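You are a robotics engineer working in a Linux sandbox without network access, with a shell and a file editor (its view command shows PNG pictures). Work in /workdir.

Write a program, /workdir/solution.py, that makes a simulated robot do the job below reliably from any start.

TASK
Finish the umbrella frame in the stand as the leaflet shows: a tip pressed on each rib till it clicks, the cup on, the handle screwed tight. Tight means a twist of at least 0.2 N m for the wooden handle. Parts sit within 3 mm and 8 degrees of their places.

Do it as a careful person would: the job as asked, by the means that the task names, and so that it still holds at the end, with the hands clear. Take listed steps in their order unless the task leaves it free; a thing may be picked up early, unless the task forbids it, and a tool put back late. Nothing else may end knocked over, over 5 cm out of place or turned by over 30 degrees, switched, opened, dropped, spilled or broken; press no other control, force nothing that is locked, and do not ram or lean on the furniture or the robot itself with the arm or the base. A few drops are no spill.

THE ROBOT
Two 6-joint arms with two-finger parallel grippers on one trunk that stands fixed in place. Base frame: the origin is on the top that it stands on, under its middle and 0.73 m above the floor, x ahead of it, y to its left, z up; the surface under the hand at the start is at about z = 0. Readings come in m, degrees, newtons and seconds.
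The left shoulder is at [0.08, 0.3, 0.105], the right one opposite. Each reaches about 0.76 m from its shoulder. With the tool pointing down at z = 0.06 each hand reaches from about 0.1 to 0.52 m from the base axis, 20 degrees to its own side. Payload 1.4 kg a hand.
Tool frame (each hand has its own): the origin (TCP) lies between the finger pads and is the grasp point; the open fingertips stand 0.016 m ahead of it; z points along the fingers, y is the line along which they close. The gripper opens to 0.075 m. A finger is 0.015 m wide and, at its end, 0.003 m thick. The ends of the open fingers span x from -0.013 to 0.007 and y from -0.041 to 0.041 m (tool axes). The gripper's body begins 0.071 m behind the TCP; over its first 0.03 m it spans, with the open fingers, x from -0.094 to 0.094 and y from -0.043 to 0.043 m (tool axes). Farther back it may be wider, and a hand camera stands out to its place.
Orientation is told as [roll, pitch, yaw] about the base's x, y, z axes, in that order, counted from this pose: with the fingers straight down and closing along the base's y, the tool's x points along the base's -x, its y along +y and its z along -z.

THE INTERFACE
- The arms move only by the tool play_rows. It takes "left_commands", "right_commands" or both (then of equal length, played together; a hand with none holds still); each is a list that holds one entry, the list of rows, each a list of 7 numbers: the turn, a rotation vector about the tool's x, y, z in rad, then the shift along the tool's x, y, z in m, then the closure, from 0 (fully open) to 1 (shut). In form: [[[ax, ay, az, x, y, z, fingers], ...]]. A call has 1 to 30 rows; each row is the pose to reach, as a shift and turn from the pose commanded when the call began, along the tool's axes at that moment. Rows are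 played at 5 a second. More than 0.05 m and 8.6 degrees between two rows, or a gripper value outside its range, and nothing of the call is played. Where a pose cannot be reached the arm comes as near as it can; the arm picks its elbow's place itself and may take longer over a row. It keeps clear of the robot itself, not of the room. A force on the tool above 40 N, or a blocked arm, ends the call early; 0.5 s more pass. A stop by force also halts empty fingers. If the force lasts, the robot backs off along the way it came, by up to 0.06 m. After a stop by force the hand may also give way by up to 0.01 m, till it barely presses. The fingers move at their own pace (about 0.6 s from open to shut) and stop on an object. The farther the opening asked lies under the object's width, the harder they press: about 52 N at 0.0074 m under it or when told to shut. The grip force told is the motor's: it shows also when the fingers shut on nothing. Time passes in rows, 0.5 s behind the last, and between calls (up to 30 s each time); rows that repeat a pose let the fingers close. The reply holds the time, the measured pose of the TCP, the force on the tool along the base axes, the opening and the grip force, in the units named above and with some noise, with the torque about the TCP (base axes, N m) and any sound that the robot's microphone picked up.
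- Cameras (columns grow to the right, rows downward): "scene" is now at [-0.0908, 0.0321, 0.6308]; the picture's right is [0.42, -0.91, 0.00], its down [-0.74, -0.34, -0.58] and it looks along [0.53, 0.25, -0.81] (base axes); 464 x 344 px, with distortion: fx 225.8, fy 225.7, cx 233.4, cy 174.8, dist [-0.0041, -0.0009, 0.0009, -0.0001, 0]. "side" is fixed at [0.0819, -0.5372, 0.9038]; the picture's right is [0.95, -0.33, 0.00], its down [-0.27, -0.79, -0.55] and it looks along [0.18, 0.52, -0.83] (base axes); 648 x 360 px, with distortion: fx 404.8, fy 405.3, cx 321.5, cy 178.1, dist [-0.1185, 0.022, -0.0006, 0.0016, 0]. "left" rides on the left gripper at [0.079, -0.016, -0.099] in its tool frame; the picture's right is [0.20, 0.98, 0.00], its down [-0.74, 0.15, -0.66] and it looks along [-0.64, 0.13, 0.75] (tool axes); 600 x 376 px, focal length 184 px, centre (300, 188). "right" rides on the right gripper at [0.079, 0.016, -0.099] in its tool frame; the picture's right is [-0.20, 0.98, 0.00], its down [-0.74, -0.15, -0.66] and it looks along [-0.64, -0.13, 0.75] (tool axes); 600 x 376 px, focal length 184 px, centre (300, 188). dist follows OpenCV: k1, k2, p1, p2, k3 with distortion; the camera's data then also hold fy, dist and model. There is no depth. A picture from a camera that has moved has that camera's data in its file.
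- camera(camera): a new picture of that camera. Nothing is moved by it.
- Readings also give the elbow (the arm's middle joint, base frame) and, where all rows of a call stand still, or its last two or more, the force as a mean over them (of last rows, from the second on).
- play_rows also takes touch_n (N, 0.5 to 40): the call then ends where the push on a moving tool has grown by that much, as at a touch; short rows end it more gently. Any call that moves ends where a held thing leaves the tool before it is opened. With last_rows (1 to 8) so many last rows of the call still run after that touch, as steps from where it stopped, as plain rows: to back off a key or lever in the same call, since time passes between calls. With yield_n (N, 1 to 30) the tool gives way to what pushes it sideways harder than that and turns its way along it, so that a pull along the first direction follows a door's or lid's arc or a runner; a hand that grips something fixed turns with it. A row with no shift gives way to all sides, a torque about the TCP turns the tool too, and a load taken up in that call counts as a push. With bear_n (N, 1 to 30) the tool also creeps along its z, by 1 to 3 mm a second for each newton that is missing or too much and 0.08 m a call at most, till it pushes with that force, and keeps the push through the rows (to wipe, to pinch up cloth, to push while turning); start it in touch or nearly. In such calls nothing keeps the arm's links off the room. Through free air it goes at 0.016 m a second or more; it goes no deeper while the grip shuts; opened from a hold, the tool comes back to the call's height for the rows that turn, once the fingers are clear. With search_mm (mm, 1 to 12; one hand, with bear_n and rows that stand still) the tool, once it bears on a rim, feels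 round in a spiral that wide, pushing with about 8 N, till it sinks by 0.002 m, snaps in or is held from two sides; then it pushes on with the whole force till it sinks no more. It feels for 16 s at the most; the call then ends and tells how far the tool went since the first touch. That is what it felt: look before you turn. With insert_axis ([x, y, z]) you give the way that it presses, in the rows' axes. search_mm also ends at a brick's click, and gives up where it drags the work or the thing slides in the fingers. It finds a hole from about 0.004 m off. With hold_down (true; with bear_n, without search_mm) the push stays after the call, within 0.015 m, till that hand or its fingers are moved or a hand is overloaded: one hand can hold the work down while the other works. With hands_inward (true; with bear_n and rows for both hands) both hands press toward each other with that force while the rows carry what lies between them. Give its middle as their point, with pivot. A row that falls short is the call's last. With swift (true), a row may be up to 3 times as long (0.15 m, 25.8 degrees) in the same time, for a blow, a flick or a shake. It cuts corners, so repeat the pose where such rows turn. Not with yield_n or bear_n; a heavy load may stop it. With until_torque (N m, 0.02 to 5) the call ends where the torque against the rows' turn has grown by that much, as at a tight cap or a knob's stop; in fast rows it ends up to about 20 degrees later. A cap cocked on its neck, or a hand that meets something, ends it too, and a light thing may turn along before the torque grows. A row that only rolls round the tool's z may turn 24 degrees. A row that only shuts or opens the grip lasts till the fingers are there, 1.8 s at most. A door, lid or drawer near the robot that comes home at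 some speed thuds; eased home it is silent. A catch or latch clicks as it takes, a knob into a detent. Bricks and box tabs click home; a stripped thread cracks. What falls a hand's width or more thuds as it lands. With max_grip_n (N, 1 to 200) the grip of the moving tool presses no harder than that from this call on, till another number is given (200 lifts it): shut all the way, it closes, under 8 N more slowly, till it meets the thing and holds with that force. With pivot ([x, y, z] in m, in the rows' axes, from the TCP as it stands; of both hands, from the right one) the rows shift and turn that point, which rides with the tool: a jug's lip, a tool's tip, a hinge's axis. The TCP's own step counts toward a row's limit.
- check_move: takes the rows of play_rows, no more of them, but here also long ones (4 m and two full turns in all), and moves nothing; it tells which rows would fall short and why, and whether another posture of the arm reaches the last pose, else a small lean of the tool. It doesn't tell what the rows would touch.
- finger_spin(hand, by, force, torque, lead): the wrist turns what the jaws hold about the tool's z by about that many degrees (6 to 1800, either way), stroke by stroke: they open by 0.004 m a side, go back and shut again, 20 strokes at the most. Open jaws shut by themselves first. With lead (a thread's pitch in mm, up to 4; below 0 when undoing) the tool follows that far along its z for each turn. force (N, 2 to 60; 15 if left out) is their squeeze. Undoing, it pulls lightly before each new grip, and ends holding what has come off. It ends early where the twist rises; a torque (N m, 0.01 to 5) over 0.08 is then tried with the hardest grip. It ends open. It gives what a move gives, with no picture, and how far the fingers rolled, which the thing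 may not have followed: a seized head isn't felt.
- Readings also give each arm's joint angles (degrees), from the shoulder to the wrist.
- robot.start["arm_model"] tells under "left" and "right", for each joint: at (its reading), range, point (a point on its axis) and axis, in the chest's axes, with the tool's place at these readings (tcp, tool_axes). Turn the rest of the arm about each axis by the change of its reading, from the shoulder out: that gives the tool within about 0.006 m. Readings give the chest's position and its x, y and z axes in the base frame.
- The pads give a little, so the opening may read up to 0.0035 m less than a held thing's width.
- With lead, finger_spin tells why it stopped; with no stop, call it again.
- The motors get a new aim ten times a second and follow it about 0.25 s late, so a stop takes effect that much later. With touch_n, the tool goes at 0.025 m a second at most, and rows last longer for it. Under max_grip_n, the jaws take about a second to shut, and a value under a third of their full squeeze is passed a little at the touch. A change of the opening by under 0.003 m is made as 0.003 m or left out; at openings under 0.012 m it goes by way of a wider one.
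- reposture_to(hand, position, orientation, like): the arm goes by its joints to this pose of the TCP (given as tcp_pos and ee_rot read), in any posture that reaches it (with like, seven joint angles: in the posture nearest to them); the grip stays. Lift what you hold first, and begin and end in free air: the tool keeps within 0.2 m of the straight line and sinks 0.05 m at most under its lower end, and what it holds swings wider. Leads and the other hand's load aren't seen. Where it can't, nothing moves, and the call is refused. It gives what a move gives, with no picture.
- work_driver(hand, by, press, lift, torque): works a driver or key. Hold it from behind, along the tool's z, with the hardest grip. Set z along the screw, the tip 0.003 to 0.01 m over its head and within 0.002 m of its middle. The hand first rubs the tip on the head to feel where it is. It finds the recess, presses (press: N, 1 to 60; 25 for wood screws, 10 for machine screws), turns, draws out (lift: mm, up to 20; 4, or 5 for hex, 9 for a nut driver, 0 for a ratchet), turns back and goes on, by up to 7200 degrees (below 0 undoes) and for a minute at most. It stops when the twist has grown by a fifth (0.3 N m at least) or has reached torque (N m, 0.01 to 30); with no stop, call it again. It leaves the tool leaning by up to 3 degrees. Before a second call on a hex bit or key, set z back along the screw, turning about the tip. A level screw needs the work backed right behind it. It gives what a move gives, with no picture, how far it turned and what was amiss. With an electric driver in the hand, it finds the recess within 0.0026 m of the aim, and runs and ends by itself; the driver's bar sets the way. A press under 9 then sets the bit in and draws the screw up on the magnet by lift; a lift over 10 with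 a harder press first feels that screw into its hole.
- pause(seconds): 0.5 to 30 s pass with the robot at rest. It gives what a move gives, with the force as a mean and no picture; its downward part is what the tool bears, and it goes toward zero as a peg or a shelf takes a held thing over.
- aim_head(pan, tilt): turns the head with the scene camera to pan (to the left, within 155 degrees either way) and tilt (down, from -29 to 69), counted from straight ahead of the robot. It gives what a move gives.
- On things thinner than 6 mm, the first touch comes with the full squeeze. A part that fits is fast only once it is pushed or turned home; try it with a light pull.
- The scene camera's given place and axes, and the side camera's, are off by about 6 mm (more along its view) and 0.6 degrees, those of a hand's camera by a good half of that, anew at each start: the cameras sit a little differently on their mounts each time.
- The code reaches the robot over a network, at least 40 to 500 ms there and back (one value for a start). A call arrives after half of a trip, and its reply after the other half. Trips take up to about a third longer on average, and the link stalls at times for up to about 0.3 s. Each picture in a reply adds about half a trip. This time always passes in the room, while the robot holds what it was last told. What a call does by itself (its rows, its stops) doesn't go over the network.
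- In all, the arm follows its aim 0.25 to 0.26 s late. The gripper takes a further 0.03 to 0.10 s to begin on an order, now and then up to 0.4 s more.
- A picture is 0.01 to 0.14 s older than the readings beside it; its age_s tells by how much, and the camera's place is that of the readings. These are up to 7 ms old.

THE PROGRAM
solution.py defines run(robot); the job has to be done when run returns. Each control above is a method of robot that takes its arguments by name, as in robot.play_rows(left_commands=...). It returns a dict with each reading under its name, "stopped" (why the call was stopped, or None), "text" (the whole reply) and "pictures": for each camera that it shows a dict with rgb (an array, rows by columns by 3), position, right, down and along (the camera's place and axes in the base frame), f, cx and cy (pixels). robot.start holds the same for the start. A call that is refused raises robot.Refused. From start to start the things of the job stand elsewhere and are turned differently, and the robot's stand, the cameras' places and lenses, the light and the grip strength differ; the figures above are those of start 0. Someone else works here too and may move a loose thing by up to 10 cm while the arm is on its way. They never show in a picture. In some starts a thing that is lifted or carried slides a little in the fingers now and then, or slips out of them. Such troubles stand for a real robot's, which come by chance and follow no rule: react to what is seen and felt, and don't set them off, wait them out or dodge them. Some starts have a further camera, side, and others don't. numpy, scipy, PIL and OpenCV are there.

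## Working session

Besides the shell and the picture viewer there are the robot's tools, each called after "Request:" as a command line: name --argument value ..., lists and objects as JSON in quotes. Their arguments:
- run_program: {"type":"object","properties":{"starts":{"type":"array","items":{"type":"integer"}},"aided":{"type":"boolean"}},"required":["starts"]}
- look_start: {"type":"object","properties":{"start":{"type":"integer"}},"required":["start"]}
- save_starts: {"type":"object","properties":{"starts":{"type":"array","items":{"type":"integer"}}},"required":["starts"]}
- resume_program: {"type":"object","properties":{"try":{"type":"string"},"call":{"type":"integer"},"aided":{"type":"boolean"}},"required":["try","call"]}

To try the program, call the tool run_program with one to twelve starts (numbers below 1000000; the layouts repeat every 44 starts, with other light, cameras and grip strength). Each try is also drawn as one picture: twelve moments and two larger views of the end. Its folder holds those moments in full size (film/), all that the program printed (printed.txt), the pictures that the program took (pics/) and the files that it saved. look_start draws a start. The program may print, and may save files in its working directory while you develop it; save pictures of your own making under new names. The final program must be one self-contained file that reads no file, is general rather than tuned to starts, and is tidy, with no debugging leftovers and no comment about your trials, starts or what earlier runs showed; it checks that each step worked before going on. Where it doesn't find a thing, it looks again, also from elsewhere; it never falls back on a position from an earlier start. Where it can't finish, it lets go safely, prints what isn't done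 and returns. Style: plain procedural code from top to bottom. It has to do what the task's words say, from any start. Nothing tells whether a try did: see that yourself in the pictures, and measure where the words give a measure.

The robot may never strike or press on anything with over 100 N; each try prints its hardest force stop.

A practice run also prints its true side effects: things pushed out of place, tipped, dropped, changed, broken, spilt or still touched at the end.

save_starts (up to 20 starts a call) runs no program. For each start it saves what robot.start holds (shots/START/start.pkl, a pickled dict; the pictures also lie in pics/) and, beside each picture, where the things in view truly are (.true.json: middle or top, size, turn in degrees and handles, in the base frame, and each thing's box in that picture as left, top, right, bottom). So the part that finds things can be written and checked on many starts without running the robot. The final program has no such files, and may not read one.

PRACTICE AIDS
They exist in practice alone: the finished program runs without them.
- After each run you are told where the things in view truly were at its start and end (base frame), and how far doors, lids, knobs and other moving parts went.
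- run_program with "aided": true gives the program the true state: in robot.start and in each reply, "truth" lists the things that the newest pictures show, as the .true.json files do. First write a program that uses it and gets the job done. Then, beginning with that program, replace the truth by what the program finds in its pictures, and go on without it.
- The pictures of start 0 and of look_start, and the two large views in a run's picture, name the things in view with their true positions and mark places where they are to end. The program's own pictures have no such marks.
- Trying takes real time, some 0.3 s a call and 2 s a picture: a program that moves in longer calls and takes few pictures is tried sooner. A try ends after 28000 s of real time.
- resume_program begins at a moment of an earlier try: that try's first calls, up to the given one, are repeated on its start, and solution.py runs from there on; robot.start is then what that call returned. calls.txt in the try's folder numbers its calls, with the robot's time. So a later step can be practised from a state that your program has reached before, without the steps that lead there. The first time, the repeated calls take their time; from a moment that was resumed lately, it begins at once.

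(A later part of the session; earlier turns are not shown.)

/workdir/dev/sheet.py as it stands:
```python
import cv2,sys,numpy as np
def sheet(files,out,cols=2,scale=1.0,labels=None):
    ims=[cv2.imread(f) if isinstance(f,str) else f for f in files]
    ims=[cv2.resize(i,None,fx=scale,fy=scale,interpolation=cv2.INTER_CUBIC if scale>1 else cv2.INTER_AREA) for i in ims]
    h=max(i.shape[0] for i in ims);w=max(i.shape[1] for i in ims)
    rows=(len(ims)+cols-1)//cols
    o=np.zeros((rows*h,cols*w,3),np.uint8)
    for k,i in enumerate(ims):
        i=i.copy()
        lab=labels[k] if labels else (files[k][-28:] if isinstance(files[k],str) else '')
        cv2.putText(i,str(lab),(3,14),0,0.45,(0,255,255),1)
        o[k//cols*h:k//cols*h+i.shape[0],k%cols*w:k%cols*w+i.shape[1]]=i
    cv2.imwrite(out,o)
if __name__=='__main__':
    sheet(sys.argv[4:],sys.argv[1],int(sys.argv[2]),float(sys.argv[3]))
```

```bash
cd /workdir && cat src/60_plan.py src/65_pick.py
```

```text
# ---------------------------------------------------------------- choosing grasps and poses

PAD_POINT = np.array([-0.001, 0.0, 0.006])
APPROACH, HOVER = 0.04, 0.016
SKEWS = (-13, 13, -27, 27, -40, 40, 77, 90, 103)


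def comfort(side, q, opening, room, held=None, fingers=True):
    """How far a pose is from obstacles and from the joints' ends: 1 at best, under 0 where it can't be taken."""
    free = (slack(q) - 3 * DEG) / (15 * DEG)
    return free if free < 0 else min(1.0, free, (clearance(side, q, opening, room, held, fingers) - 0.003) / 0.012)


def is_standing(part):
    return part["axis"][2] > 0.75


def grasp_axes(part, skew):
    """Tool axes for taking a part, each with how much it is to be preferred; skew turns the jaws from square across it."""
    axis = part["axis"]
    if abs(axis[2]) > 0.75:
        tilt = turn_onto(UP, axis * np.sign(axis[2]))
        return [(tilt @ rz(yaw * DEG) @ rx(skew * DEG) @ tool_axes(0, lean * DEG), 1 - abs(lean - 28) / 150)
                for yaw in range(0, 360, 15) for lean in (-30, -15, 0, 18, 28, 40) if abs(skew) < 20]
    tilt = turn_onto(heading(yaw_of(axis)), axis) if abs(skew) > 60 else np.eye(3)
    return [(tilt @ rz(yaw_of(axis) + flip + skew * DEG) @ rx(roll * DEG) @ tool_axes(0, lean * DEG), 1 - abs(lean + 5) / 150 - abs(roll) / 50)
            for flip in (0, math.pi) for lean in range(-35, 46, 10) for roll in ((0, -12, 12, -24, 24) if abs(skew) < 20 else (0,))]


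def grasp_with(part, R, room):
    """The pose with these axes that has the part between the pads and the fingers clear of what is under and around it."""
    by_ends = abs(part["axis"] @ R[:, 1]) > 0.9
    for pad, spare, margin, merit in ((0.0, 0.011, 0.003, 1.0), (0.0, 0.008, 0.0015, 0.6), (0.003, 0.006, 0.0008, 0.3), (0.0, 0.0045, 0.0002, 0.2)):
        p = (middle_of(part) if by_ends else grip_point(part)) - R @ (PAD_POINT + [pad, 0, 0])
        x, y, z, r = part_balls(in_tool(part, p, R)).T
        between = (x - r < 0.007) & (x + r > -0.015) & (z - r < 0.016)
        low, high = (y - r)[between].min(), (y + r)[between].max()
        p, opening = p + R[:, 1] * (low + high) / 2, min(high - low + spare, WIDEST)
        balls = np.vstack([fingers_at(p, R, opening), fingers_at(p, R, high - low - 0.002)])
        rise = (support_under(balls[:, :3], balls[:, 3] + margin) + balls[:, 3] - balls[:, 2]).max()
        x, _, z = PAD_POINT + [pad, 0, 0] - R[2] * max(rise, 0)
        balls[:, 2] += max(rise, 0)
        if z < 0.0135 and z - 0.0175 < x < 0.0045 and min(gap(balls, room), apart(balls, BODY)) > margin:
            return dict(p=p + UP * max(rise, 0), R=R, opening=opening, touches=rise > -0.001, merit=merit)
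    return None


def picks(part, skews=(0,)):
    """The ways in which the arms can pick a part up."""
    around, room, found = obstacles(part, floor=False), obstacles(part), []
    for skew, R, liking in [(skew, *axes) for skew in skews for axes in grasp_axes(part, skew)]:
        sides = [side for side in SIGN if slack(joints_for(side, grip_point(part), R)) > 0]
        grasp = sides and grasp_with(part, R, around)
        for side in sides if grasp else ():
            low = comfort(side, joints_for(side, grasp["p"], R), grasp["opening"], room, fingers=False)
            for back in (UP, unit(UP * 0.3 - R[:, 2])) if low > 0 else ():
                high = comfort(side, joints_for(side, grasp["p"] + back * APPROACH, R), grasp["opening"], room)
                if high > 0 and gap(fingers_at(grasp["p"] + back * 0.015, R, grasp["opening"]), around) > 0:
                    failures = sum(s == side and norm(p - grasp["p"]) < 0.015 and norm(rotvec(axes.T @ R)) < 17 * DEG
                                   for s, p, axes in WORLD["failed"])
                    merit = liking * (1 - abs(math.sin(2 * skew * DEG)) * 0.6) * (0.1 + min(low, high, grasp["merit"])) * 0.3 ** failures
                    found.append(dict(grasp, part=part, side=side, back=back, skew=skew, merit=merit))
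                    break
    return found


def lean_of(held):
    """How far the tool leans when it holds this part upright."""
    return math.atan2(-held["axis"][0], -held["axis"][2])


def over(held, target, yaw, height):
    """The tool pose that holds a part upright on a target's axis, its lower end at this height."""
    R = tool_axes(yaw, lean_of(held))
    R = turn_onto(R @ held["axis"], UP) @ R
    return top_of(target) * [1, 1, 0] + UP * height - R @ held["base"], R


def installs(side, held, target):
    """The headings under which an arm can put what it holds onto a target, with their merits, the best first."""
    shape, room, found = SHAPES[held["kind"]], obstacles(target), []
    for yaw in np.radians(np.arange(0, 360, 12)):
        low, high = (joints_for(side, *over(held, target, yaw, z)) for z in (shape["seat"], top_of(target)[2] + APPROACH))
        if min(slack(low), slack(high)) > 0:
            merit = min(comfort(side, q, shape["grip"][1] + 0.012, room) for q in (low, high))
            if merit > 0 and held["kind"] == "tip":
                pressed = bearing(side, low, grip_point(held), 26)
                merit = min(merit, 0.5 + slack(pressed) / (20 * DEG), 0.5 + apart(arm_balls(side, pressed, 0.0)[:HAND_BALLS + 8], BODY) / 0.04)
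            if merit > 0:
                found.append((merit + 0.2 * min(slack(low), 0.6) - 0.1 * abs(low[4] - math.pi / 2) * min(merit, 1), yaw))
    return sorted(found, reverse=True)


def install_merit(side, held, target):
    """The best merit of installing a part that is held about like this."""
    step = round(lean_of(held) / (10 * DEG))
    key = (side, held["kind"], step, target, len(WORLD["tipped"]))
    if key not in WORLD["installs"]:
        axis = tool_axes(0, step * 10 * DEG)[2]
        typical = dict(held, axis=axis, base=PAD_POINT + [0, 0, 0.003] - axis * SHAPES[held["kind"]]["grip"][0])
        WORLD["installs"][key] = max([0.0] + [merit for merit, _ in installs(side, typical, target)])
    return WORLD["installs"][key]


def open_targets(kind):
    """Where a part may go next: the first four tips go on neighbouring ribs."""
    if kind != "tip":
        return ["stud"]
    done = WORLD["tipped"]
    return [k for k in range(8) if k not in done and (not 0 < len(done) < 4 or {(k - 1) % 8, (k + 1) % 8} & done)]


def hardness(target):
    """How hard it would be to put the tips that lie on the table onto a rib; they are held from the side."""
    held = dict(kind="tip", axis=tool_axes(0, 80 * DEG)[2])
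    ease = [install_merit("left" if part["base"][1] > -0.05 else "right", held, target) for part in WORLD["parts"]
            if part["kind"] == "tip" and not is_standing(part) and target != "stud"]
    return 1 - float(np.minimum(ease, 1).mean()) if ease else 0.0


def direct_merit(pick):
    """How good a pick is for taking its part straight to the frame; 0 where that can't be done."""
    held = in_tool(pick["part"], pick["p"], pick["R"])
    return (abs(pick["skew"]) < 20) * pick["merit"] * min(1.0, max(install_merit(pick["side"], held, target) for target in open_targets(held["kind"])))


def is_at(pick):
    p, R = tool(pick["side"])
    return norm(pick["p"] + pick["back"] * APPROACH - p) < 0.025 and norm(rotvec(R.T @ pick["R"])) < 15 * DEG


def choose(kind):
    """The next pick: one that leads straight to the frame if there is one, and standing parts before lying ones."""
    best, top = None, 0.0
    for part in (part for part in WORLD["parts"] if part["kind"] == kind):
        options = picks(part)
        if max([0.0, *map(direct_merit, options)]) < 0.4:
            options += picks(part, SKEWS)
        for pick in options:
            pick["direct"] = direct_merit(pick) > 0.04
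            merit = direct_merit(pick) + 0.1 if pick["direct"] else 0.1 * pick["merit"] * 0.3 ** part.get("shifted", 0)
            merit *= (4 if is_standing(part) else 1) * (2.5 if is_at(pick) else 1) * min(1.0, part["score"] / 0.4) ** 4
            if merit > top:
                best, top = pick, merit
    return best


def set_downs(side, held, picked):
    """Tool poses that lay the held part on a free spot of the table about as it was picked, with their merits, the best first."""
    axis, room, found = picked @ held["axis"], obstacles(), []
    level = turn_onto(axis, UP * np.sign(axis[2]) if abs(axis[2]) > 0.75 else unit(axis * [1, 1, 0])) @ picked
    for _ in range(600):
        spot, R = np.array([RANDOM.uniform(0.12, 0.55), RANDOM.uniform(-0.42, 0.42), 0.0]), rz(RANDOM.uniform(0, 2 * math.pi)) @ level
        if support_under(spot, 0.055) == 0 and gap(np.array([[*spot[:2], 0.06, 0.05]]), room) > 0:
            p = spot - R @ middle_of(held) + UP * resting(held["kind"], R @ held["axis"], spot[None])[0]
            merit = min(comfort(side, joints_for(side, p + UP * z, R), 0.05, room, fingers=False) for z in (0.005, APPROACH))
            if merit > 0.2:
                found.append((merit - 0.5 * norm(spot - tool(side)[0]), p, R))
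    found = sorted(found, key=lambda f: -f[0])[:40]
    return sorted(((0.1 * merit + max([0.0, *map(direct_merit, picks(in_world(held, p, R)))]), p, R) for merit, p, R in found), key=lambda f: -f[0])


def watch_merit(side, q, target, points):
    """How well this arm's camera would see points of what the other hand holds, across that hand's own view."""
    other = OTHER[side]
    (p, R), (p2, R2) = true_pose(side, q), tool(other)
    eye, own_eye = p + R @ ARM[side]["mount"][0], p2 + R2 @ ARM[other]["mount"][0]
    arms = np.vstack([arm_balls(s, joints, 0.0)[FINGER_BALLS:] for s, joints in ((side, q), (other, joints_now(other)))])
    hands = {side: (p, R, WIDEST), other: (p2, R2, LINK["reply"][other + "_grip_width"])}
    view = dict(ARM[side]["lens"], p=eye, R=R @ ARM[side]["mount"][1], arms=arms, hands=hands, target=target)
    cross = norm(np.cross(unit((points[0] - eye) * [1, 1, 0]), unit((points[0] - own_eye) * [1, 1, 0])))
    stand = visible(view, stand_sites(eye - WORLD["stand"])[::4, :3] * 1.0 + WORLD["stand"] + unit(eye - WORLD["stand"]) * 0.02).mean()
    return visible(view, points).mean() ** 2 * min(1.0, stand / 0.6) ** 2 * (0.3 + 0.7 * cross) * 0.16 / max(norm(points[0] - eye), 0.16)


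def watch_poses(side, target, points):
    """Joint values from which an arm can watch these points, with their merits, the best first."""
    room, found = obstacles(arm=OTHER[side]), []
    for bearing_to, far, rise, aside, lean in itertools.product(np.radians(np.arange(0, 360, 20)), (0.15, 0.19, 0.24), (0.2, 0.5),
                                                                (-0.6, 0, 0.6), (0.55, 0.85)):
        R = tool_axes(bearing_to + aside, lean)
        eye = points[0] - far * (math.cos(rise) * heading(bearing_to) - math.sin(rise) * UP)
        q = joints_for(side, eye - R @ ARM[side]["mount"][0], R)
        if slack(q) > 5 * DEG and clearance(side, q, WIDEST, room) > 0.014:
            found.append((watch_merit(side, q, target, points), q))
    return sorted(found, key=lambda f: -f[0])


# ---------------------------------------------------------------- picking up and setting down

def still_held(side):
    """Whether the fingers hold anything; if not, the part counts as lost."""
    if ARM[side]["held"] and LINK["reply"][side + "_grip_width"] < 0.003:
        log("   LOST", side, mm(tool(side)[0]))  #dbg
        ARM[side]["held"], WORLD["lost"] = None, tool(side)[0]
        calibrate(side)
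    return ARM[side]["held"] is not None


def approach(pick):
    """Goes to where a pick begins, looks at the part from two places, and renews what is known around it."""
    side, R, start = pick["side"], pick["R"], pick["p"] + pick["back"] * APPROACH
    spot, high, low = middle_of(pick["part"]), joints_for(side, start, R), joints_for(side, pick["p"], R)
    views = [] if pick["part"].get("seen by") == side else [view_of(side, spot)]
    if not travel(side, high, pick["opening"], [low]):
        return False
    inspect([*filter(None, views), look(side)], spot)
    if all(norm(middle_of(part) - spot) > 0.02 for part in WORLD["parts"] if part["kind"] == pick["part"]["kind"]):
        WORLD["refuted"].append(spot)
        WORLD["lost"] = spot
    return True


def come_down(side, p, R, touch):
    """Lowers the tool onto a pose; where it is to touch the table there, the touch gives the table's true height."""
    if not (settle(side, p + UP * 0.012, R, 0.001, 3) and creep(side, UP * (p[2] - tool(side)[0][2] - 0.006 * touch))):
        return False
    short = tool(side)[0][2] - p[2]
    log("      come down", touch, mm(tool(side)[0] - p), LINK["reply"][side + "_wrist_force"])  #dbg
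    if touch and short > -0.004:
        if short < 0.006:
            ARM[side]["cal"][8] -= short
        return creep(side, UP * 0.8 * (0.006 + short))
    return True


def close_on(pick):
    """Brings the fingers round a part, checks by a picture that it is between the pads, and shuts them."""
    side, part, R = pick["side"], pick["part"], pick["R"]
    offset = pick["p"] - grip_point(part)
    if abs(pick["opening"] - ARM[side]["opening"]) > 0.001:
        grip(side, pick["opening"])
    for attempt in range(3):
        p = grip_point(part) + offset
        if attempt and not slide(side, tool(side)[0] + UP * 0.015, R):
            return None
        if not (slide(side, p + UP * 0.016, R) and come_down(side, p, R, pick["touches"])):
            return None
        shifts = level_grid((-0.012, -0.012), (0.0121, 0.0121), 0.001).reshape(-1, 3)
        part, scores = track([look(side)], [part], shifts, (0.004, 0.001, 0.02, 0.1))
        miss = tool(side)[0] - offset - grip_point(part)
        log("      between", show(part), np.round(scores, 2), "miss", mm(miss @ R))  #dbg
        if scores[0] < 0.08:
            return None
        if norm(miss - R[:, 1] * (miss @ R[:, 1])) < (0.0025 if part["kind"] == "tip" else 0.004) and abs(miss @ R[:, 1]) < 0.004:
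            break
    held = in_tool(part, *tool(side))
    return held if grip(side, 0.0, max_grip_n=20 if part["kind"] == "cup" else 200) > 0.004 else None


def held_guesses(held, turns):
    """Ways in which a part may have turned between the pads, about the point where they have it."""
    about = SHAPES[held["kind"]]["height"] / 2 if abs(held["axis"][1]) > 0.9 else SHAPES[held["kind"]]["grip"][0]
    point, square = point_of(held, about) * [1, 0, 1], unit(held["axis"] * [1, 0, 1])
    axes = [held["axis"]] if abs(held["axis"][1]) > 0.9 else [ry(turn) @ square for turn in turns]
    axes += [unit(square + share * (held["axis"] - square)) for share in (0.5, 1) if 0.1 < abs(held["axis"][1]) < 0.9]
    return [dict(held, axis=axis, base=point - about * axis) for axis in axes]


def see_in_hand(side, views, hand, turns, reach):
    """Fits the held part to views in which the hand has this pose; returns it and how well each view shows it."""
    p, R = hand
    views = [dict(view, hands=dict(view["hands"], **{side: (p, R, LINK["reply"][side + "_grip_width"])})) for view in views]
    shifts = level_grid((-reach, -reach), (reach * 1.01, reach * 1.01), 0.001).reshape(-1, 3)[:, [0, 2, 1]] @ R.T
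    return track(views, [in_world(guess, p, R) for guess in held_guesses(ARM[side]["held"], turns)], shifts, (0.002, 0.002, 0.1, 0.1))


def pick_up(pick):
    """Takes a part and lifts it; tells whether the hand then holds it."""
    side, arm = pick["side"], ARM[pick["side"]]
    arm["held"], arm["picked"] = close_on(pick), pick["R"]
    if arm["held"]:
        WORLD["parts"] = [part for part in WORLD["parts"] if part is not pick["part"]]
        arm["held"]["shifted"] = pick["part"].get("shifted", 0)
    else:
        grip(side, pick["opening"])
    p, R = tool(side)
    slide(side, p + UP * 0.014, R)
    slide(side, p + pick["back"] * APPROACH, R)
    calibrate(side)
    return still_held(side)


def set_down(side):
    """Lays the held part on a free spot of the table and lets go; tells whether the hand is then empty."""
    arm = ARM[side]
    for merit, p, R in set_downs(side, arm["held"], arm["picked"])[:6]:
        log("   SET DOWN", side, round(merit, 2), mm(p))  #dbg
        if travel(side, joints_for(side, p + UP * APPROACH, R), then=[joints_for(side, p, R)]) and still_held(side):
            slide(side, p + UP * 0.012, R)
            creep(side, UP * (p[2] - tool(side)[0][2] - 0.007))
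            if still_held(side):
                part = in_world(arm["held"], p, R)
                WORLD["parts"].append(dict(part, score=0.7, shifted=arm["held"]["shifted"] + 1))
                arm["held"] = None
                grip(side, min(WIDEST, LINK["reply"][side + "_grip_width"] + 0.018))
                slide(side, p + UP * APPROACH, R)
        if not still_held(side):
            return True
    return False
```

```bash
cd /workdir && cat src/70_fit.py src/80_screw.py src/90_run.py; cat dev/lg dev/sm dev/lib.py dev/pv.py
```

```text
# ---------------------------------------------------------------- putting parts on the frame

def watch(side, target, elsewhere=False):
    """Brings this arm's camera to where it sees the lower end of what the other hand holds."""
    part = in_world(ARM[OTHER[side]]["held"], *tool(OTHER[side]))
    points = np.array([point_of(part, h) - UP * drop for h in (0.001, 0.007) for drop in (0.012, 0.006)])
    here, options = joints_now(side), watch_poses(side, target, points)
    if elsewhere:
        options = [(merit, q) for merit, q in options if norm(fk(side, q)[0] - fk(side, here)[0]) > 0.05]
    elif ARM[side]["opening"] == WIDEST and options and clearance(side, here, WIDEST, obstacles(arm=OTHER[side])) > 0.01:
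        if watch_merit(side, here, target, points) > 0.85 * options[0][0]:
            return True
    log("   watch", side, [round(float(m), 2) for m, q in options[:3]], len(options))  #dbg
    return any(travel(side, q, WIDEST, make_room=False) for merit, q in options[:4])


def measure_held(side, target, wide):
    """Measures with both hands' cameras, against the stand, where the held part is; tells whether both saw it."""
    own, other = look_at_stand(side), look_at_stand(OTHER[side])
    if not other:
        return False
    if wide:
        for view in filter(None, (own, other)):
            learn_from(view)
    own = own or look(side)
    views = [dict(view, target=target) for view in (own, other)]
    turns, reach = (np.radians(np.arange(-32, 33, 8)), 0.007) if wide else (np.radians([0, -6, 6]), 0.003)
    part, scores = see_in_hand(side, views, own["tool"], turns, reach)
    log("   held", mm(part["base"] - top_of(target)), part["axis"], np.round(scores, 2), "in tool", mm(grip_point(in_tool(part, *tool(side)))), round(lean_of(in_tool(part, *tool(side))) / DEG), "| true", truth_error(part))  #dbg
    if scores[0] < 0.06 or scores[1] < 0.12:
        return False
    ARM[side]["held"].update(in_tool(part, *tool(side)))
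    return True


def hover(side):
    """Brings the held part over one of its open places; returns that place and the hand's heading, or None."""
    held = ARM[side]["held"]
    options = [(min(merit, 0.7) + 0.1 * merit + 0.5 * hardness(target), target, yaw) for target in open_targets(held["kind"])
               for merit, yaw in installs(side, held, target)[:3]]
    for merit, target, yaw in sorted(options, key=lambda option: -option[0])[:5]:
        top = top_of(target)[2]
        high, low = (joints_for(side, *over(held, target, yaw, z)) for z in (top + APPROACH, SHAPES[held["kind"]]["seat"]))
        log("   hover", side, target, round(merit, 2), "yaw", round(yaw / DEG), "lean", round(lean_of(held) / DEG), np.round(np.degrees(high)))  #dbg
        arrived = travel(side, high, then=[low]) and slide(side, *over(held, target, yaw, top + HOVER), step=0.006)
        if not still_held(side):
            break
        if arrived:
            return target, yaw
    return None


def line_up(side, target, yaw):
    """Sets the held part upright just over its place, as the cameras confirm; tells whether that worked."""
    held, top, wide = ARM[side]["held"], top_of(target), True
    mouth = SHAPES[held["kind"]]["mouth"]
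    for attempt in range(7):
        if not measure_held(side, target, wide):
            wide = True
            if attempt > 3 or not still_held(side) or not watch(OTHER[side], target, elsewhere=attempt > 0):
                return False
            continue
        wide, part = False, in_world(held, *tool(side))
        miss = point_of(part, mouth) - top
        if norm(miss[:2]) < 0.0007 * (1 + 0.15 * attempt) and 0 < miss[2] < 0.007 and part["axis"][2] > math.cos(4 * DEG):
            return True
        p, R = over(held, target, yaw, top[2] + 0.004 - mouth)
        if comfort(side, joints_for(side, *over(held, target, yaw, SHAPES[held["kind"]]["seat"])), 0.0, obstacles(target)) < -0.1:
            return False
        if part["axis"][2] < math.cos(4 * DEG) and not slide(side, p + UP * 0.01, R):
            return False
        if not settle(side, p, R, 0.0005):
            return False
    return False


def height_of(side):
    return in_world(ARM[side]["held"], *tool(side))["base"][2]


def bear_down(side, line, force):
    """Pushes the held part with a force down the vertical through a tool pose."""
    held, (p, R) = ARM[side]["held"], line
    q = joints_for(side, np.r_[p[:2], tool(side)[0][2]], R)
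    poses = through(side, [bearing(side, q, grip_point(held), force)] * 3, step=0.02, turn=5 * DEG)
    if force > 10 and not reachable(side, poses):
        park(OTHER[side])
    play(side, poses)
    part = in_world(held, *tool(side))  #dbg
    log("      bear", force, mm(part["base"] - [*(p + R @ held["base"])[:2], 0]), LINK["reply"].get(side + "_mean force"), LINK["reply"][side + "_grip_width"], "| true", truth_error(part))  #dbg


def ease_off(side):
    play(side, through(side, [joints_now(side)] * 2))


def rise(side):
    p, R = tool(side)
    slide(side, p + UP * 0.028, R, step=0.008)


def seen_below(side, target, height):
    """Whether the cameras see the held part on its rib or the stud, with its lower end under a height."""
    if not (still_held(side) and measure_held(side, target, False)):
        return False
    part = in_world(ARM[side]["held"], *tool(side))
    return part["base"][2] < height and norm((point_of(part, SHAPES[part["kind"]]["mouth"] + 0.002) - top_of(target))[:2]) < 0.0022


def slip_on(side, target, yaw):
    """Lowers the held part over the end of its rib or the stud; tells whether it has caught."""
    kind = ARM[side]["held"]["kind"]
    for attempt in range(4):
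        if not line_up(side, target, yaw):
            return False
        line, aim = tool(side), height_of(side)
        while aim > SHAPES[kind]["caught"] - 0.008 and height_of(side) - aim < 0.005 and creep(side, -UP * 0.006):
            aim -= 0.006
        if kind == "tip":
            bear_down(side, line, 4)
        if seen_below(side, target, SHAPES[kind]["caught"]):
            return True
        log("   NOT CAUGHT")  #dbg
        ease_off(side)
        rise(side)
        if not still_held(side):
            break
    return False


def press_home(side, target):
    """Presses the held tip down its rib, harder and harder till it clicks; tells whether it is home."""
    line, LINK["heard"] = tool(side), ""
    for force in (9, 14, 19, 25, 32):
        bear_down(side, line, force)
        if "snap" in LINK["heard"] or "click" in LINK["heard"]:
            ease_off(side)
            return True
        if not still_held(side) or norm((tool(side)[0] - line[0])[:2]) > 0.009:
            break
    ease_off(side)
    return seen_below(side, target, SHAPES["tip"]["seat"] + 0.001)


def sits(view, kind, target):
    """How far above its seat a view shows a part on the frame, and how clearly."""
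    shifts = np.outer(np.arange(-0.002, 0.014, 0.001), UP)
    part, scores = track([dict(view, target=target)], [seated(kind, target)], shifts, (0.0004, 0.003, 0.02, 0.02))
    log("   sits", view["camera"], kind, target, mm(part["base"] - seated(kind, target)["base"]), np.round(scores, 2), "| true", truth_error(part))  #dbg
    return part["base"][2] - SHAPES[kind]["seat"], scores[0]


def fit(side, target, yaw):
    """Puts the held part on the frame and lets go; tells whether it is there."""
    kind = ARM[side]["held"]["kind"]
    for attempt in range(3):
        if not slip_on(side, target, yaw):
            return False
        if kind != "tip" or press_home(side, target):
            break
        rise(side)
        if not still_held(side) or attempt == 2:
            return False
    ease_off(side)
    ARM[side]["held"] = None
    grip(side, SHAPES[kind]["grip"][1] + 0.018)
    rise(side)
    views = (look_at_stand(each) for each in (OTHER[side], side))
    if not any(sits(view, kind, target)[1] > 0.2 for view in views if view):
        WORLD["lost"] = top_of(target)
        return False
    if kind == "tip":
        WORLD["tipped"].add(target)
    else:
        WORLD["on stud"].append(kind)
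    return True


# ---------------------------------------------------------------- screwing the handle tight

# The torque readings include up to 0.15 N m of the joints' friction, so they have to show well over the 0.2 N m asked for.
TIGHT, TIGHT_ENOUGH = 0.46, 0.36


def round_handle(side, lean, yaws):
    """Joint values that keep the pads on either side of the handle under these headings of the hand."""
    axis = tool_axes(0, lean)[2]
    held = dict(kind="handle", axis=axis, base=PAD_POINT / 2 - axis * SHAPES["handle"]["grip"][0])
    return [joints_for(side, *over(held, "stud", yaw, SHAPES["handle"]["seat"] + 0.004)) for yaw in yaws]


def stroke_plans():
    """Arm, lean and first and last heading for turning the handle, the best first: a long stroke with a steep hand."""
    room, plans = obstacles("stud"), []
    for side, lean in itertools.product(SIGN, np.radians([30, 35, 40, 45, 55, 65, 75])):
        yaws = yaw_of(WORLD["stand"] - arm_base(side)) + np.radians(np.arange(50, -51, -5))
        free = [comfort(side, q, WIDEST, room) > 0.2 for q in round_handle(side, lean, yaws)]
        runs = [[yaw for yaw, _ in run] for is_free, run in itertools.groupby(zip(yaws, free), lambda pair: pair[1]) if is_free]
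        plans += [(run[0] - run[-1] - 1.5 * lean, side, lean, run[0], run[-1]) for run in runs if len(run) > 6]
    return [plan[1:] for plan in sorted(plans, reverse=True)]


def swing(side, lean, start, end, **options):
    """Swings the hand round the handle from one heading to another; tells whether it got there."""
    points = led(side, round_handle(side, lean, np.linspace(start, end, 2 + int(abs(end - start) / (7 * DEG)))))[1::2]
    return play(side, through(side, points + points[-1:]), **options)


def stroke(side, lean, start, end):
    """Turns the handle clockwise, in small steps once it resists; tells the greatest twist that was felt, or None for empty fingers."""
    if grip(side, 0.0, max_grip_n=30) < 0.02:
        return None
    yaw = end if swing(side, lean, start, end, until_torque=0.15) else end + angle_between(tool(side)[1][:, 1], heading(end + math.pi / 2))
    twist = LINK["reply"][side + "_moment"][2]
    log("   stroke", round((start - yaw) / DEG), twist, LINK["reply"][side + "_grip_width"], truth("handle", UP))  #dbg
    while yaw > end + 3 * DEG and twist < TIGHT and swing(side, lean, yaw, yaw - 3 * DEG, max_grip_n=200):
        yaw, twist = yaw - 3 * DEG, max(twist, LINK["reply"][side + "_moment"][2])
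        log("      step", LINK["reply"][side + "_moment"], truth("handle", UP))  #dbg
    ease_off(side)
    grip(side, 0.056)
    anchor(side)
    swing(side, lean, yaw, start)
    return twist


def screw_tight():
    """Screws the handle down stroke by stroke; tells whether it is tight."""
    for side, lean, start, end in stroke_plans()[:6]:
        log("SCREW", side, round(lean / DEG), round(start / DEG), round(end / DEG))  #dbg
        middle = (start + end) / 2
        sweep = round_handle(side, lean, (middle, start, middle, end))
        p, R = true_pose(side, sweep[0])
        away = p - 0.04 * heading(middle) - UP * 0.005
        if not (park(OTHER[side]) and slack(joints_for(side, away, R)) > 0 and travel(side, joints_for(side, away, R), WIDEST, sweep)):
            continue
        twists = []
        if slide(side, p, R) and swing(side, lean, middle, start):
            while len(twists) * (start - end) < 7 * 2 * math.pi and not is_tight(twists):
                twist = stroke(side, lean, start, end)
                if twist is None:
                    break
                twists.append(twist)
        grip(side, WIDEST)
        swing(side, lean, start, middle)
        slide(side, away, R)
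        view = look_at_stand(side)
        if is_tight(twists) and (not view or sits(view, "handle", "stud")[0] < 0.0025):
            print("Handle tightened; the twist read %.2f N m." % max(twists))
            return True
    return False


def is_tight(twists):
    """Whether the last stroke reached the full twist, or the last two enough of it before the pads slipped."""
    return bool(twists) and twists[-1] >= TIGHT or len(twists) > 1 and min(twists[-2:]) >= TIGHT_ENOUGH


# ---------------------------------------------------------------- the job

def fetch(kind):
    """Gets a part of this kind into a hand; returns that hand, or None."""
    inspected = None
    for attempt in range(14):
        pick = choose(kind)
        if pick is None or "lost" in WORLD:
            if not search(kind, WORLD.pop("lost", None)):
                return None
            inspected = None
            continue
        log("PICK", show(pick["part"]), pick["side"], "merit %.2f direct %.2f" % (pick["merit"], direct_merit(pick)), "skew", pick["skew"], "lean", round(lean_of(in_tool(pick["part"], pick["p"], pick["R"])) / DEG), "open", mm(pick["opening"]), "here" if is_at(pick) and inspected == pick["side"] else "")  #dbg
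        if inspected == pick["side"] and is_at(pick):
            inspected = None
            if pick_up(pick):
                return pick["side"]
        elif approach(pick):
            inspected = pick["side"]
            continue
        WORLD["failed"].append((pick["side"], pick["p"], pick["R"]))
    return None


def mount(kind):
    """Fetches a part of this kind and fits it on the frame; tells whether that worked."""
    for attempt in range(6):
        side = fetch(kind)
        if side is None:
            return False
        for _ in range(2):
            place = still_held(side) and hover(side)
            if place and watch(OTHER[side], place[0]) and fit(side, *place):
                log("=== MOUNTED", kind, place[0])  #dbg
                return True
        if still_held(side) and not set_down(side):
            return False
    return False


def let_go():
    """Lays down whatever is still in a hand and takes both arms out of the way."""
    for side in SIGN:
        if still_held(side):
            set_down(side)
    for side in (*SIGN, *SIGN):
        if "leaflet" in WORLD:
            park(side)


def assemble():
    """Does the leaflet's steps in their order; returns what is left undone."""
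    if not get_ready():
        return "everything, as the stand wasn't made out"
    while len(WORLD["tipped"]) < COUNT["tip"]:
        if not mount("tip"):
            return "%d of the tips, the cup and the handle" % (COUNT["tip"] - len(WORLD["tipped"]))
    if not mount("cup"):
        return "the cup and the handle"
    if not mount("handle"):
        return "the handle"
    return None if screw_tight() else "screwing the handle tight"


def run(robot):
    begin(robot)
    try:
        undone = assemble()
        print("Not done: %s." % undone if undone else "The frame is finished.")
    except Exception:  #dbg
        import traceback; log(traceback.format_exc()); print("CRASH")  #dbg
    finally:
        let_go()
        dump()  #dbg
#!/bin/bash
# usage: lg RUN START [pattern-to-exclude]
sed -n '/recentre/,$p' /workdir/runs/$1_start$2/log.txt | grep -v -E "${3:-refine|  part |locate|board}" | cut -c1-${W:-200}
#!/bin/bash
# usage: sm RUN START [from] [to] : key events
sed -n '/recentre/,$p' /workdir/runs/$1_start$2/log.txt | grep -E "${P:-PICK|===|LOST|SEARCH|SET DOWN|NOT CAUGHT|hover|NO WAY|SCREW|Trace|Error|CHECK|REFUSED}" | awk -v a=${3:-0} -v b=${4:-99999} '{n=substr($1,2)+0} n>=a && n<=b' | sed -e 's/  */ /g' -e 's/score /s/; s/ fit / f/; s/merit /m/; s/direct /d/; s/would fall short: //; s/; it does with.*//; s/ (1 is at the shoulder)//' | cut -c1-${W:-150}
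import sys,os,glob,json
sys.path.insert(0,'/workdir/dev')
from sheet import sheet
from truths import things
for _f in sorted(glob.glob('/workdir/src/*.py')): exec(compile(open(_f).read(),_f,'exec'))
def log(*a): print(*a)
WORLD.update({"tipped":set(),"on stud":[],"parts":[],"boards":[]})
def runlog(run):
    return pickle.load(open(glob.glob(f'/workdir/runs/{run}*')[0]+'/log.pkl' if '_' not in run else f'/workdir/runs/{run}/log.pkl','rb'))
def restore(e):
    a,w=pickle.loads(e['state']); ARM.clear(); ARM.update(a); WORLD.clear(); WORLD.update(w)
def logview(L,i):
    e=L[i]; c=list(e['pictures'])[0]; v=make_view(e['pictures'][c]); v['raw']=np.asarray(e['pictures'][c]['rgb']); v['cam']=v['camera']=c; v['n']=i; v['arms']=e.get('arms'); v['hands']=e.get('hands',{}); v['truth']=e.get('truth')
    if 'view' in e: v['p'],v['R']=e['view']; v['tool']=e['tool']; v['q']=e.get('q'); v['side']=c
    return v
def logviews(L): return {i:logview(L,i) for i,e in enumerate(L) if e['tag'].startswith('picture')}
def crop(v,c,half,k,pts=(),gamma=1.0,img=None,col=(0,255,255)):
    u=project(v,np.array(c)) if len(c)==3 else np.array(c,float)
    M=np.array([[k,0,-k*(u[0]-half)],[0,k,-k*(u[1]-half)]],float)
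    img=v.get('raw',v['rgb']) if img is None else img
    im=cv2.warpAffine((255*np.clip(img[...,::-1]/255,0,1)**gamma).astype(np.uint8),M,(int(2*half*k),)*2,flags=cv2.INTER_CUBIC)
    if len(pts):
        for q in project(v,np.array(pts)[:,:3]): cv2.circle(im,tuple(((q-u+half)*k).round().astype(int)),1,col,-1)
    return cv2.rotate(im,cv2.ROTATE_180) if v.get('cam') in SIGN else im
def whole(v,k=1,pts=(),img=None):
    img=v.get('raw',v['rgb']) if img is None else img
    im=cv2.resize(np.clip(img[...,::-1],0,255).astype(np.uint8),None,fx=k,fy=k,interpolation=cv2.INTER_CUBIC)
    if len(pts):
        for u in project(v,np.array(pts)[:,:3]): cv2.circle(im,tuple(np.clip((u+0.5)*k-0.5,-1e4,1e4).round().astype(int)),1,(0,255,255),-1)
    return cv2.rotate(im,cv2.ROTATE_180) if v.get('cam') in SIGN else im
def data(run):
    D=pickle.load(open(f'/workdir/dev/data/{run}.pkl','rb')); ARM.clear(); ARM.update(D['ARM']); WORLD.clear(); WORLD.update(D['WORLD'])
    for v in D['cal']+D['close']+[D['scene']]: v.update(rgb=cv2.GaussianBlur(v['raw'].astype(np.float32),(0,0),0.6),size=v['raw'].shape[:2],hands={},camera=v['cam'])
    WORLD['table']={}
    D['off']=WORLD['stand']-D['st']
    return D
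RUNS=sorted((os.path.basename(f)[:-4] for f in glob.glob('/workdir/dev/data/*.pkl')),key=lambda r:int(r.split('start')[1]))
NAMES={'tip':'red rib tip','cup':'silver tip cup','handle':'wooden handle'}
# usage: pv.py RUN_start idx... [-k scale] : views with the known parts' outlines (state after the picture)
exec(open('/workdir/dev/lib.py').read())
L=runlog(sys.argv[1]); ims=[]
half=int(os.environ.get('HALF',110)); k=float(os.environ.get('K',2))
for i in map(int,sys.argv[2:]):
    if not L[i]['tag'].startswith('picture'): print(i,'no picture',[j for j in range(i-3,i+4) if L[j]['tag'].startswith('picture')]); continue
    v=logview(L,i); restore(L[min(i+1,len(L)-1)])
    parts=list(WORLD['parts'])+[in_world(ARM[s]['held'],*v['hands'][s][:2]) for s in SIGN if ARM[s]['held']]
    pts=np.vstack([outline(v['p'],c) for c in parts]) if parts else ()
    if v['cam'] in SIGN:
        p,R,_=v['hands'][v['cam']]; c=np.array([float(x)/1000 for x in os.environ['AT'].split(',')]) if 'AT' in os.environ else p+R[:,2]*0.02-UP*0.02
        ims.append(crop(v,c,half,k,pts))
    else: ims.append(cv2.resize(whole(v,2,pts),(int(2*half*k),)*2))
n=int(os.environ.get('N',3)); ims+=[ims[0]*0]*(-len(ims)%n)
cv2.imwrite('/workdir/dev/a.png',np.vstack([np.hstack(ims[i:i+n]) for i in range(0,len(ims),n)]))
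```

```bash
cd /workdir && W=170 dev/sm 028 6 | head -120
```

```text
[48 66s] PICK tip [417. 142. 26.] yaw 0 tilt 0 s0.78 f0.00 err [ 1.6 1.4 -0.5] 0 left m1.01 d1.01 skew 0 lean 40 open 22.6 
[54 87s] PICK tip [415. 141. 25.] yaw -151 tilt 0 s0.65 f0.61 err [ 0. 0.5 -0.9] 0 left m1.01 d1.01 skew 0 lean 40 open 22.6 here
[67 111s] hover left 1 0.82 yaw 324 lean 40 [37. 24. 52. 66. 90. 2.]
[93 148s] === MOUNTED tip 1
[93 148s] PICK tip [365. 141. 26.] yaw -104 tilt 0 s0.76 f0.50 err [ 0.7 0.4 -0.5] 0 left m1.01 d1.01 skew 0 lean 40 open 22.6 
[96 153s] PICK tip [364. 200. 25.] yaw -61 tilt 0 s0.65 f0.65 err [-0.1 -0.3 -1.3] 0 left m1.01 d1.01 skew 0 lean 40 open 22.6 
[99 158s] PICK tip [309. 322. 5.] yaw 0 tilt 87 s0.60 f0.00 err [0.2 3. 0.3] 85 left m1.10 d1.10 skew 0 lean 82 open 22.6 
[105 166s] PICK tip [306. 320. 4.] yaw -5 tilt 87 s0.77 f0.55 err [-3.6 0.6 -0.8] 85 left m1.10 d1.10 skew 0 lean 82 open 22.6 here
[113 180s] hover left 2 0.81 yaw 324 lean 82 [ 40. -18. 130. -12. 93. 2.]
[147 236s] === MOUNTED tip 2
[147 236s] PICK tip [151. 184. 5.] yaw -90 tilt 87 s0.56 f0.00 err [-0.2 4. 0.3] 85 left m0.79 d0.79 skew 0 lean 82 open 22.6 
[154 248s] PICK tip [149. 179. 5.] yaw -82 tilt 87 s0.63 f0.42 err [-1.9 -1.1 0.4] 85 left m0.79 d0.79 skew 0 lean 82 open 22.6 here
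[162 262s] hover left 3 0.81 yaw 312 lean 82 [ 42. -23. 133. -9. 84. -0.]
[188 304s] NOT CAUGHT
[214 344s] === MOUNTED tip 3
[214 344s] PICK tip [445. 203. 18.] yaw 2 tilt 86 s0.67 f0.37 err [32. 3.6 -8.4] 0 left m0.76 d0.76 skew 0 lean 91 open 22.6 
[218 351s] SEARCH tip [0.4451 0.203 0.0176]
[228 370s] PICK tip [413. 201. 26.] yaw 0 tilt 0 s0.68 f0.00 err [-0.6 1.8 -0.5] 0 left m1.01 d1.01 skew 0 lean 40 open 22.6 
[234 380s] PICK tip [412. 201. 24.] yaw -126 tilt 0 s0.80 f0.63 err [-1.5 1.7 -2.1] 0 left m1.01 d1.01 skew 0 lean 40 open 22.6 here
[249 408s] hover left 4 0.81 yaw 312 lean 40 [50. 12. 69. 61. 92. 3.]
[272 439s] === MOUNTED tip 4
[272 439s] PICK tip [362. 201. 24.] yaw -70 tilt 0 s0.95 f0.50 err [-0.6 1.7 -1.6] 0 left m1.01 d1.01 skew 0 lean 40 open 22.6 
[275 445s] PICK tip [540. 293. 5.] yaw 126 tilt 87 s0.55 f0.00 err [-0.4 0.6 0.2] 85 left m0.61 d0.61 skew -13 lean 62 open 24.4 
[281 456s] PICK tip [538. 291. 4.] yaw 131 tilt 86 s0.72 f0.51 err [-2. -1.2 -0.8] 85 left m0.37 d0.37 skew -13 lean 52 open 24.4 here
[291 476s] hover left 0 1.31 yaw 288 lean 51 [ 35. 19. 67. 46. 69. -33.]
[292 476s] CHECK 30 left hand row 26 (row 26: joint 6 at its end; short by 0.011 m and 210.0 degrees; another posture of the arm reaches the last pose)
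[295 480s] CHECK 30 left hand row 26 (row 26: joint 6 at its end; short by 0.009 m and 213.0 degrees; another posture of the arm reaches the last pose)
[296 480s] CHECK 30 left hand row 26 (row 26: joint 6 at its end; short by 0.011 m and 210.0 degrees; another posture of the arm reaches the last pose)
[297 480s] CHECK 30 left hand row 26 (row 26: joint 6 at its end; short by 0.01 m and 210.0 degrees; another posture of the arm reaches the last pose)
[297 480s] hover left 0 1.29 yaw 300 lean 51 [ 38. 17. 70. 42. 81. -23.]
[298 480s] CHECK 29 left hand row 26 (row 26: joint 6 at its end; short by 0.011 m and 213.0 degrees; another posture of the arm reaches the last pose)
[299 480s] CHECK 29 left hand row 26 (row 26: joint 6 at its end; short by 0.007 m and 215.0 degrees; another posture of the arm reaches the last pose)
[300 480s] CHECK 29 left hand row 26 (row 26: joint 6 at its end; short by 0.009 m and 214.0 degrees; another posture of the arm reaches the last pose)
[301 480s] CHECK 30 left hand row 27 (row 27: joint 6 at its end; short by 0.011 m and 211.0 degrees; another posture of the arm reaches the last pose)
[301 480s] hover left 7 1.21 yaw 324 lean 51 [ 51. 26. 58. 49. 110. 0.]
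[328 526s] === MOUNTED tip 7
[328 526s] PICK tip [384. 134. 17.] yaw -16 tilt 87 s0.61 f0.29 err [21.4 -5.7 -9. ] 0 left m0.76 d0.40 skew 13 lean 92 open 23.2 
[331 532s] SEARCH tip [0.3835 0.1337 0.017 ]
[340 551s] PICK tip [363. 140. 26.] yaw 0 tilt 0 s0.70 f0.00 err [ 0.6 0.6 -0.5] 0 left m1.01 d1.01 skew 0 lean 40 open 22.6 
[346 562s] PICK tip [362. 141. 25.] yaw -129 tilt 0 s0.78 f0.63 err [-0. 1.5 -1. ] 0 left m1.01 d1.01 skew 0 lean 40 open 22.6 here
[353 575s] hover left 5 1.03 yaw 312 lean 40 [52. 23. 53. 65. 92. 4.]
[397 652s] hover left 5 1.03 yaw 312 lean 39 [53. 25. 50. 68. 94. 4.]
[437 715s] === MOUNTED tip 5
[437 715s] PICK tip [363. 202. 25.] yaw -99 tilt 0 s0.91 f0.64 err [ 1. 1.2 -1. ] 0 right m1.01 d1.01 skew 0 lean 40 open 22.6 
[442 728s] SEARCH tip [0.3632 0.2015 0.025 ]
[450 745s] PICK tip [362. 201. 26.] yaw 0 tilt 0 s0.71 f0.00 err [-0.6 0.8 -0.5] 0 right m1.01 d1.01 skew 0 lean 40 open 22.6 
[456 764s] SEARCH tip [0.3616 0.2012 0.0255]
[464 780s] PICK tip [360. 202. 26.] yaw 0 tilt 0 s0.69 f0.00 err [-1.8 1.4 -0.5] 0 right m1.01 d1.01 skew 0 lean 40 open 22.6 
[470 798s] SEARCH tip [0.3604 0.2018 0.0255]
[478 814s] PICK tip [361. 201. 26.] yaw 0 tilt 0 s0.69 f0.00 err [-1.2 0.8 -0.5] 0 right m1.01 d1.01 skew 0 lean 40 open 22.6 
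[484 832s] PICK tip [402. 217. 21.] yaw -144 tilt 69 s0.61 f0.39 err [40.2 16.4 -4.8] 0 left m0.51 d0.00 skew 90 lean 35 open 36.6 
[493 849s] SEARCH tip [0.4024 0.2167 0.0212]
[500 861s] PICK tip [360. 203. 26.] yaw 0 tilt 0 s0.68 f0.00 err [-2.4 2.6 -0.5] 0 right m1.01 d1.01 skew 0 lean 40 open 22.6 
[506 879s] SEARCH tip [0.3598 0.203 0.0255]
[514 897s] PICK tip [363. 201. 26.] yaw 0 tilt 0 s0.70 f0.00 err [ 0.6 0.8 -0.5] 0 right m1.01 d1.01 skew 0 lean 40 open 22.6 
[520 916s] PICK tip [408. 221. 21.] yaw -144 tilt 68 s0.62 f0.38 err [45.3 20.3 -4.7] 0 left m0.30 d0.24 skew 13 lean 66 open 22.1 
[529 935s] SEARCH tip [0.4075 0.2206 0.0213]
[530 935s] CHECK 29 left hand row 26 (row 26: joint 4 at its end; short by 0.018 m and 305.0 degrees; another posture of the arm reaches the last pose)
[531 935s] CHECK 29 left hand row 26 (row 26: joint 4 at its end; short by 0.018 m and 305.0 degrees; another posture of the arm reaches the last pose)
[532 935s] CHECK 29 left hand row 26 (row 26: joint 4 at its end; short by 0.018 m and 304.0 degrees; another posture of the arm reaches the last pose)
[533 935s] CHECK 29 left hand row 26 (row 26: joint 4 at its end; short by 0.019 m and 304.0 degrees; another posture of the arm reaches the last pose)
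```

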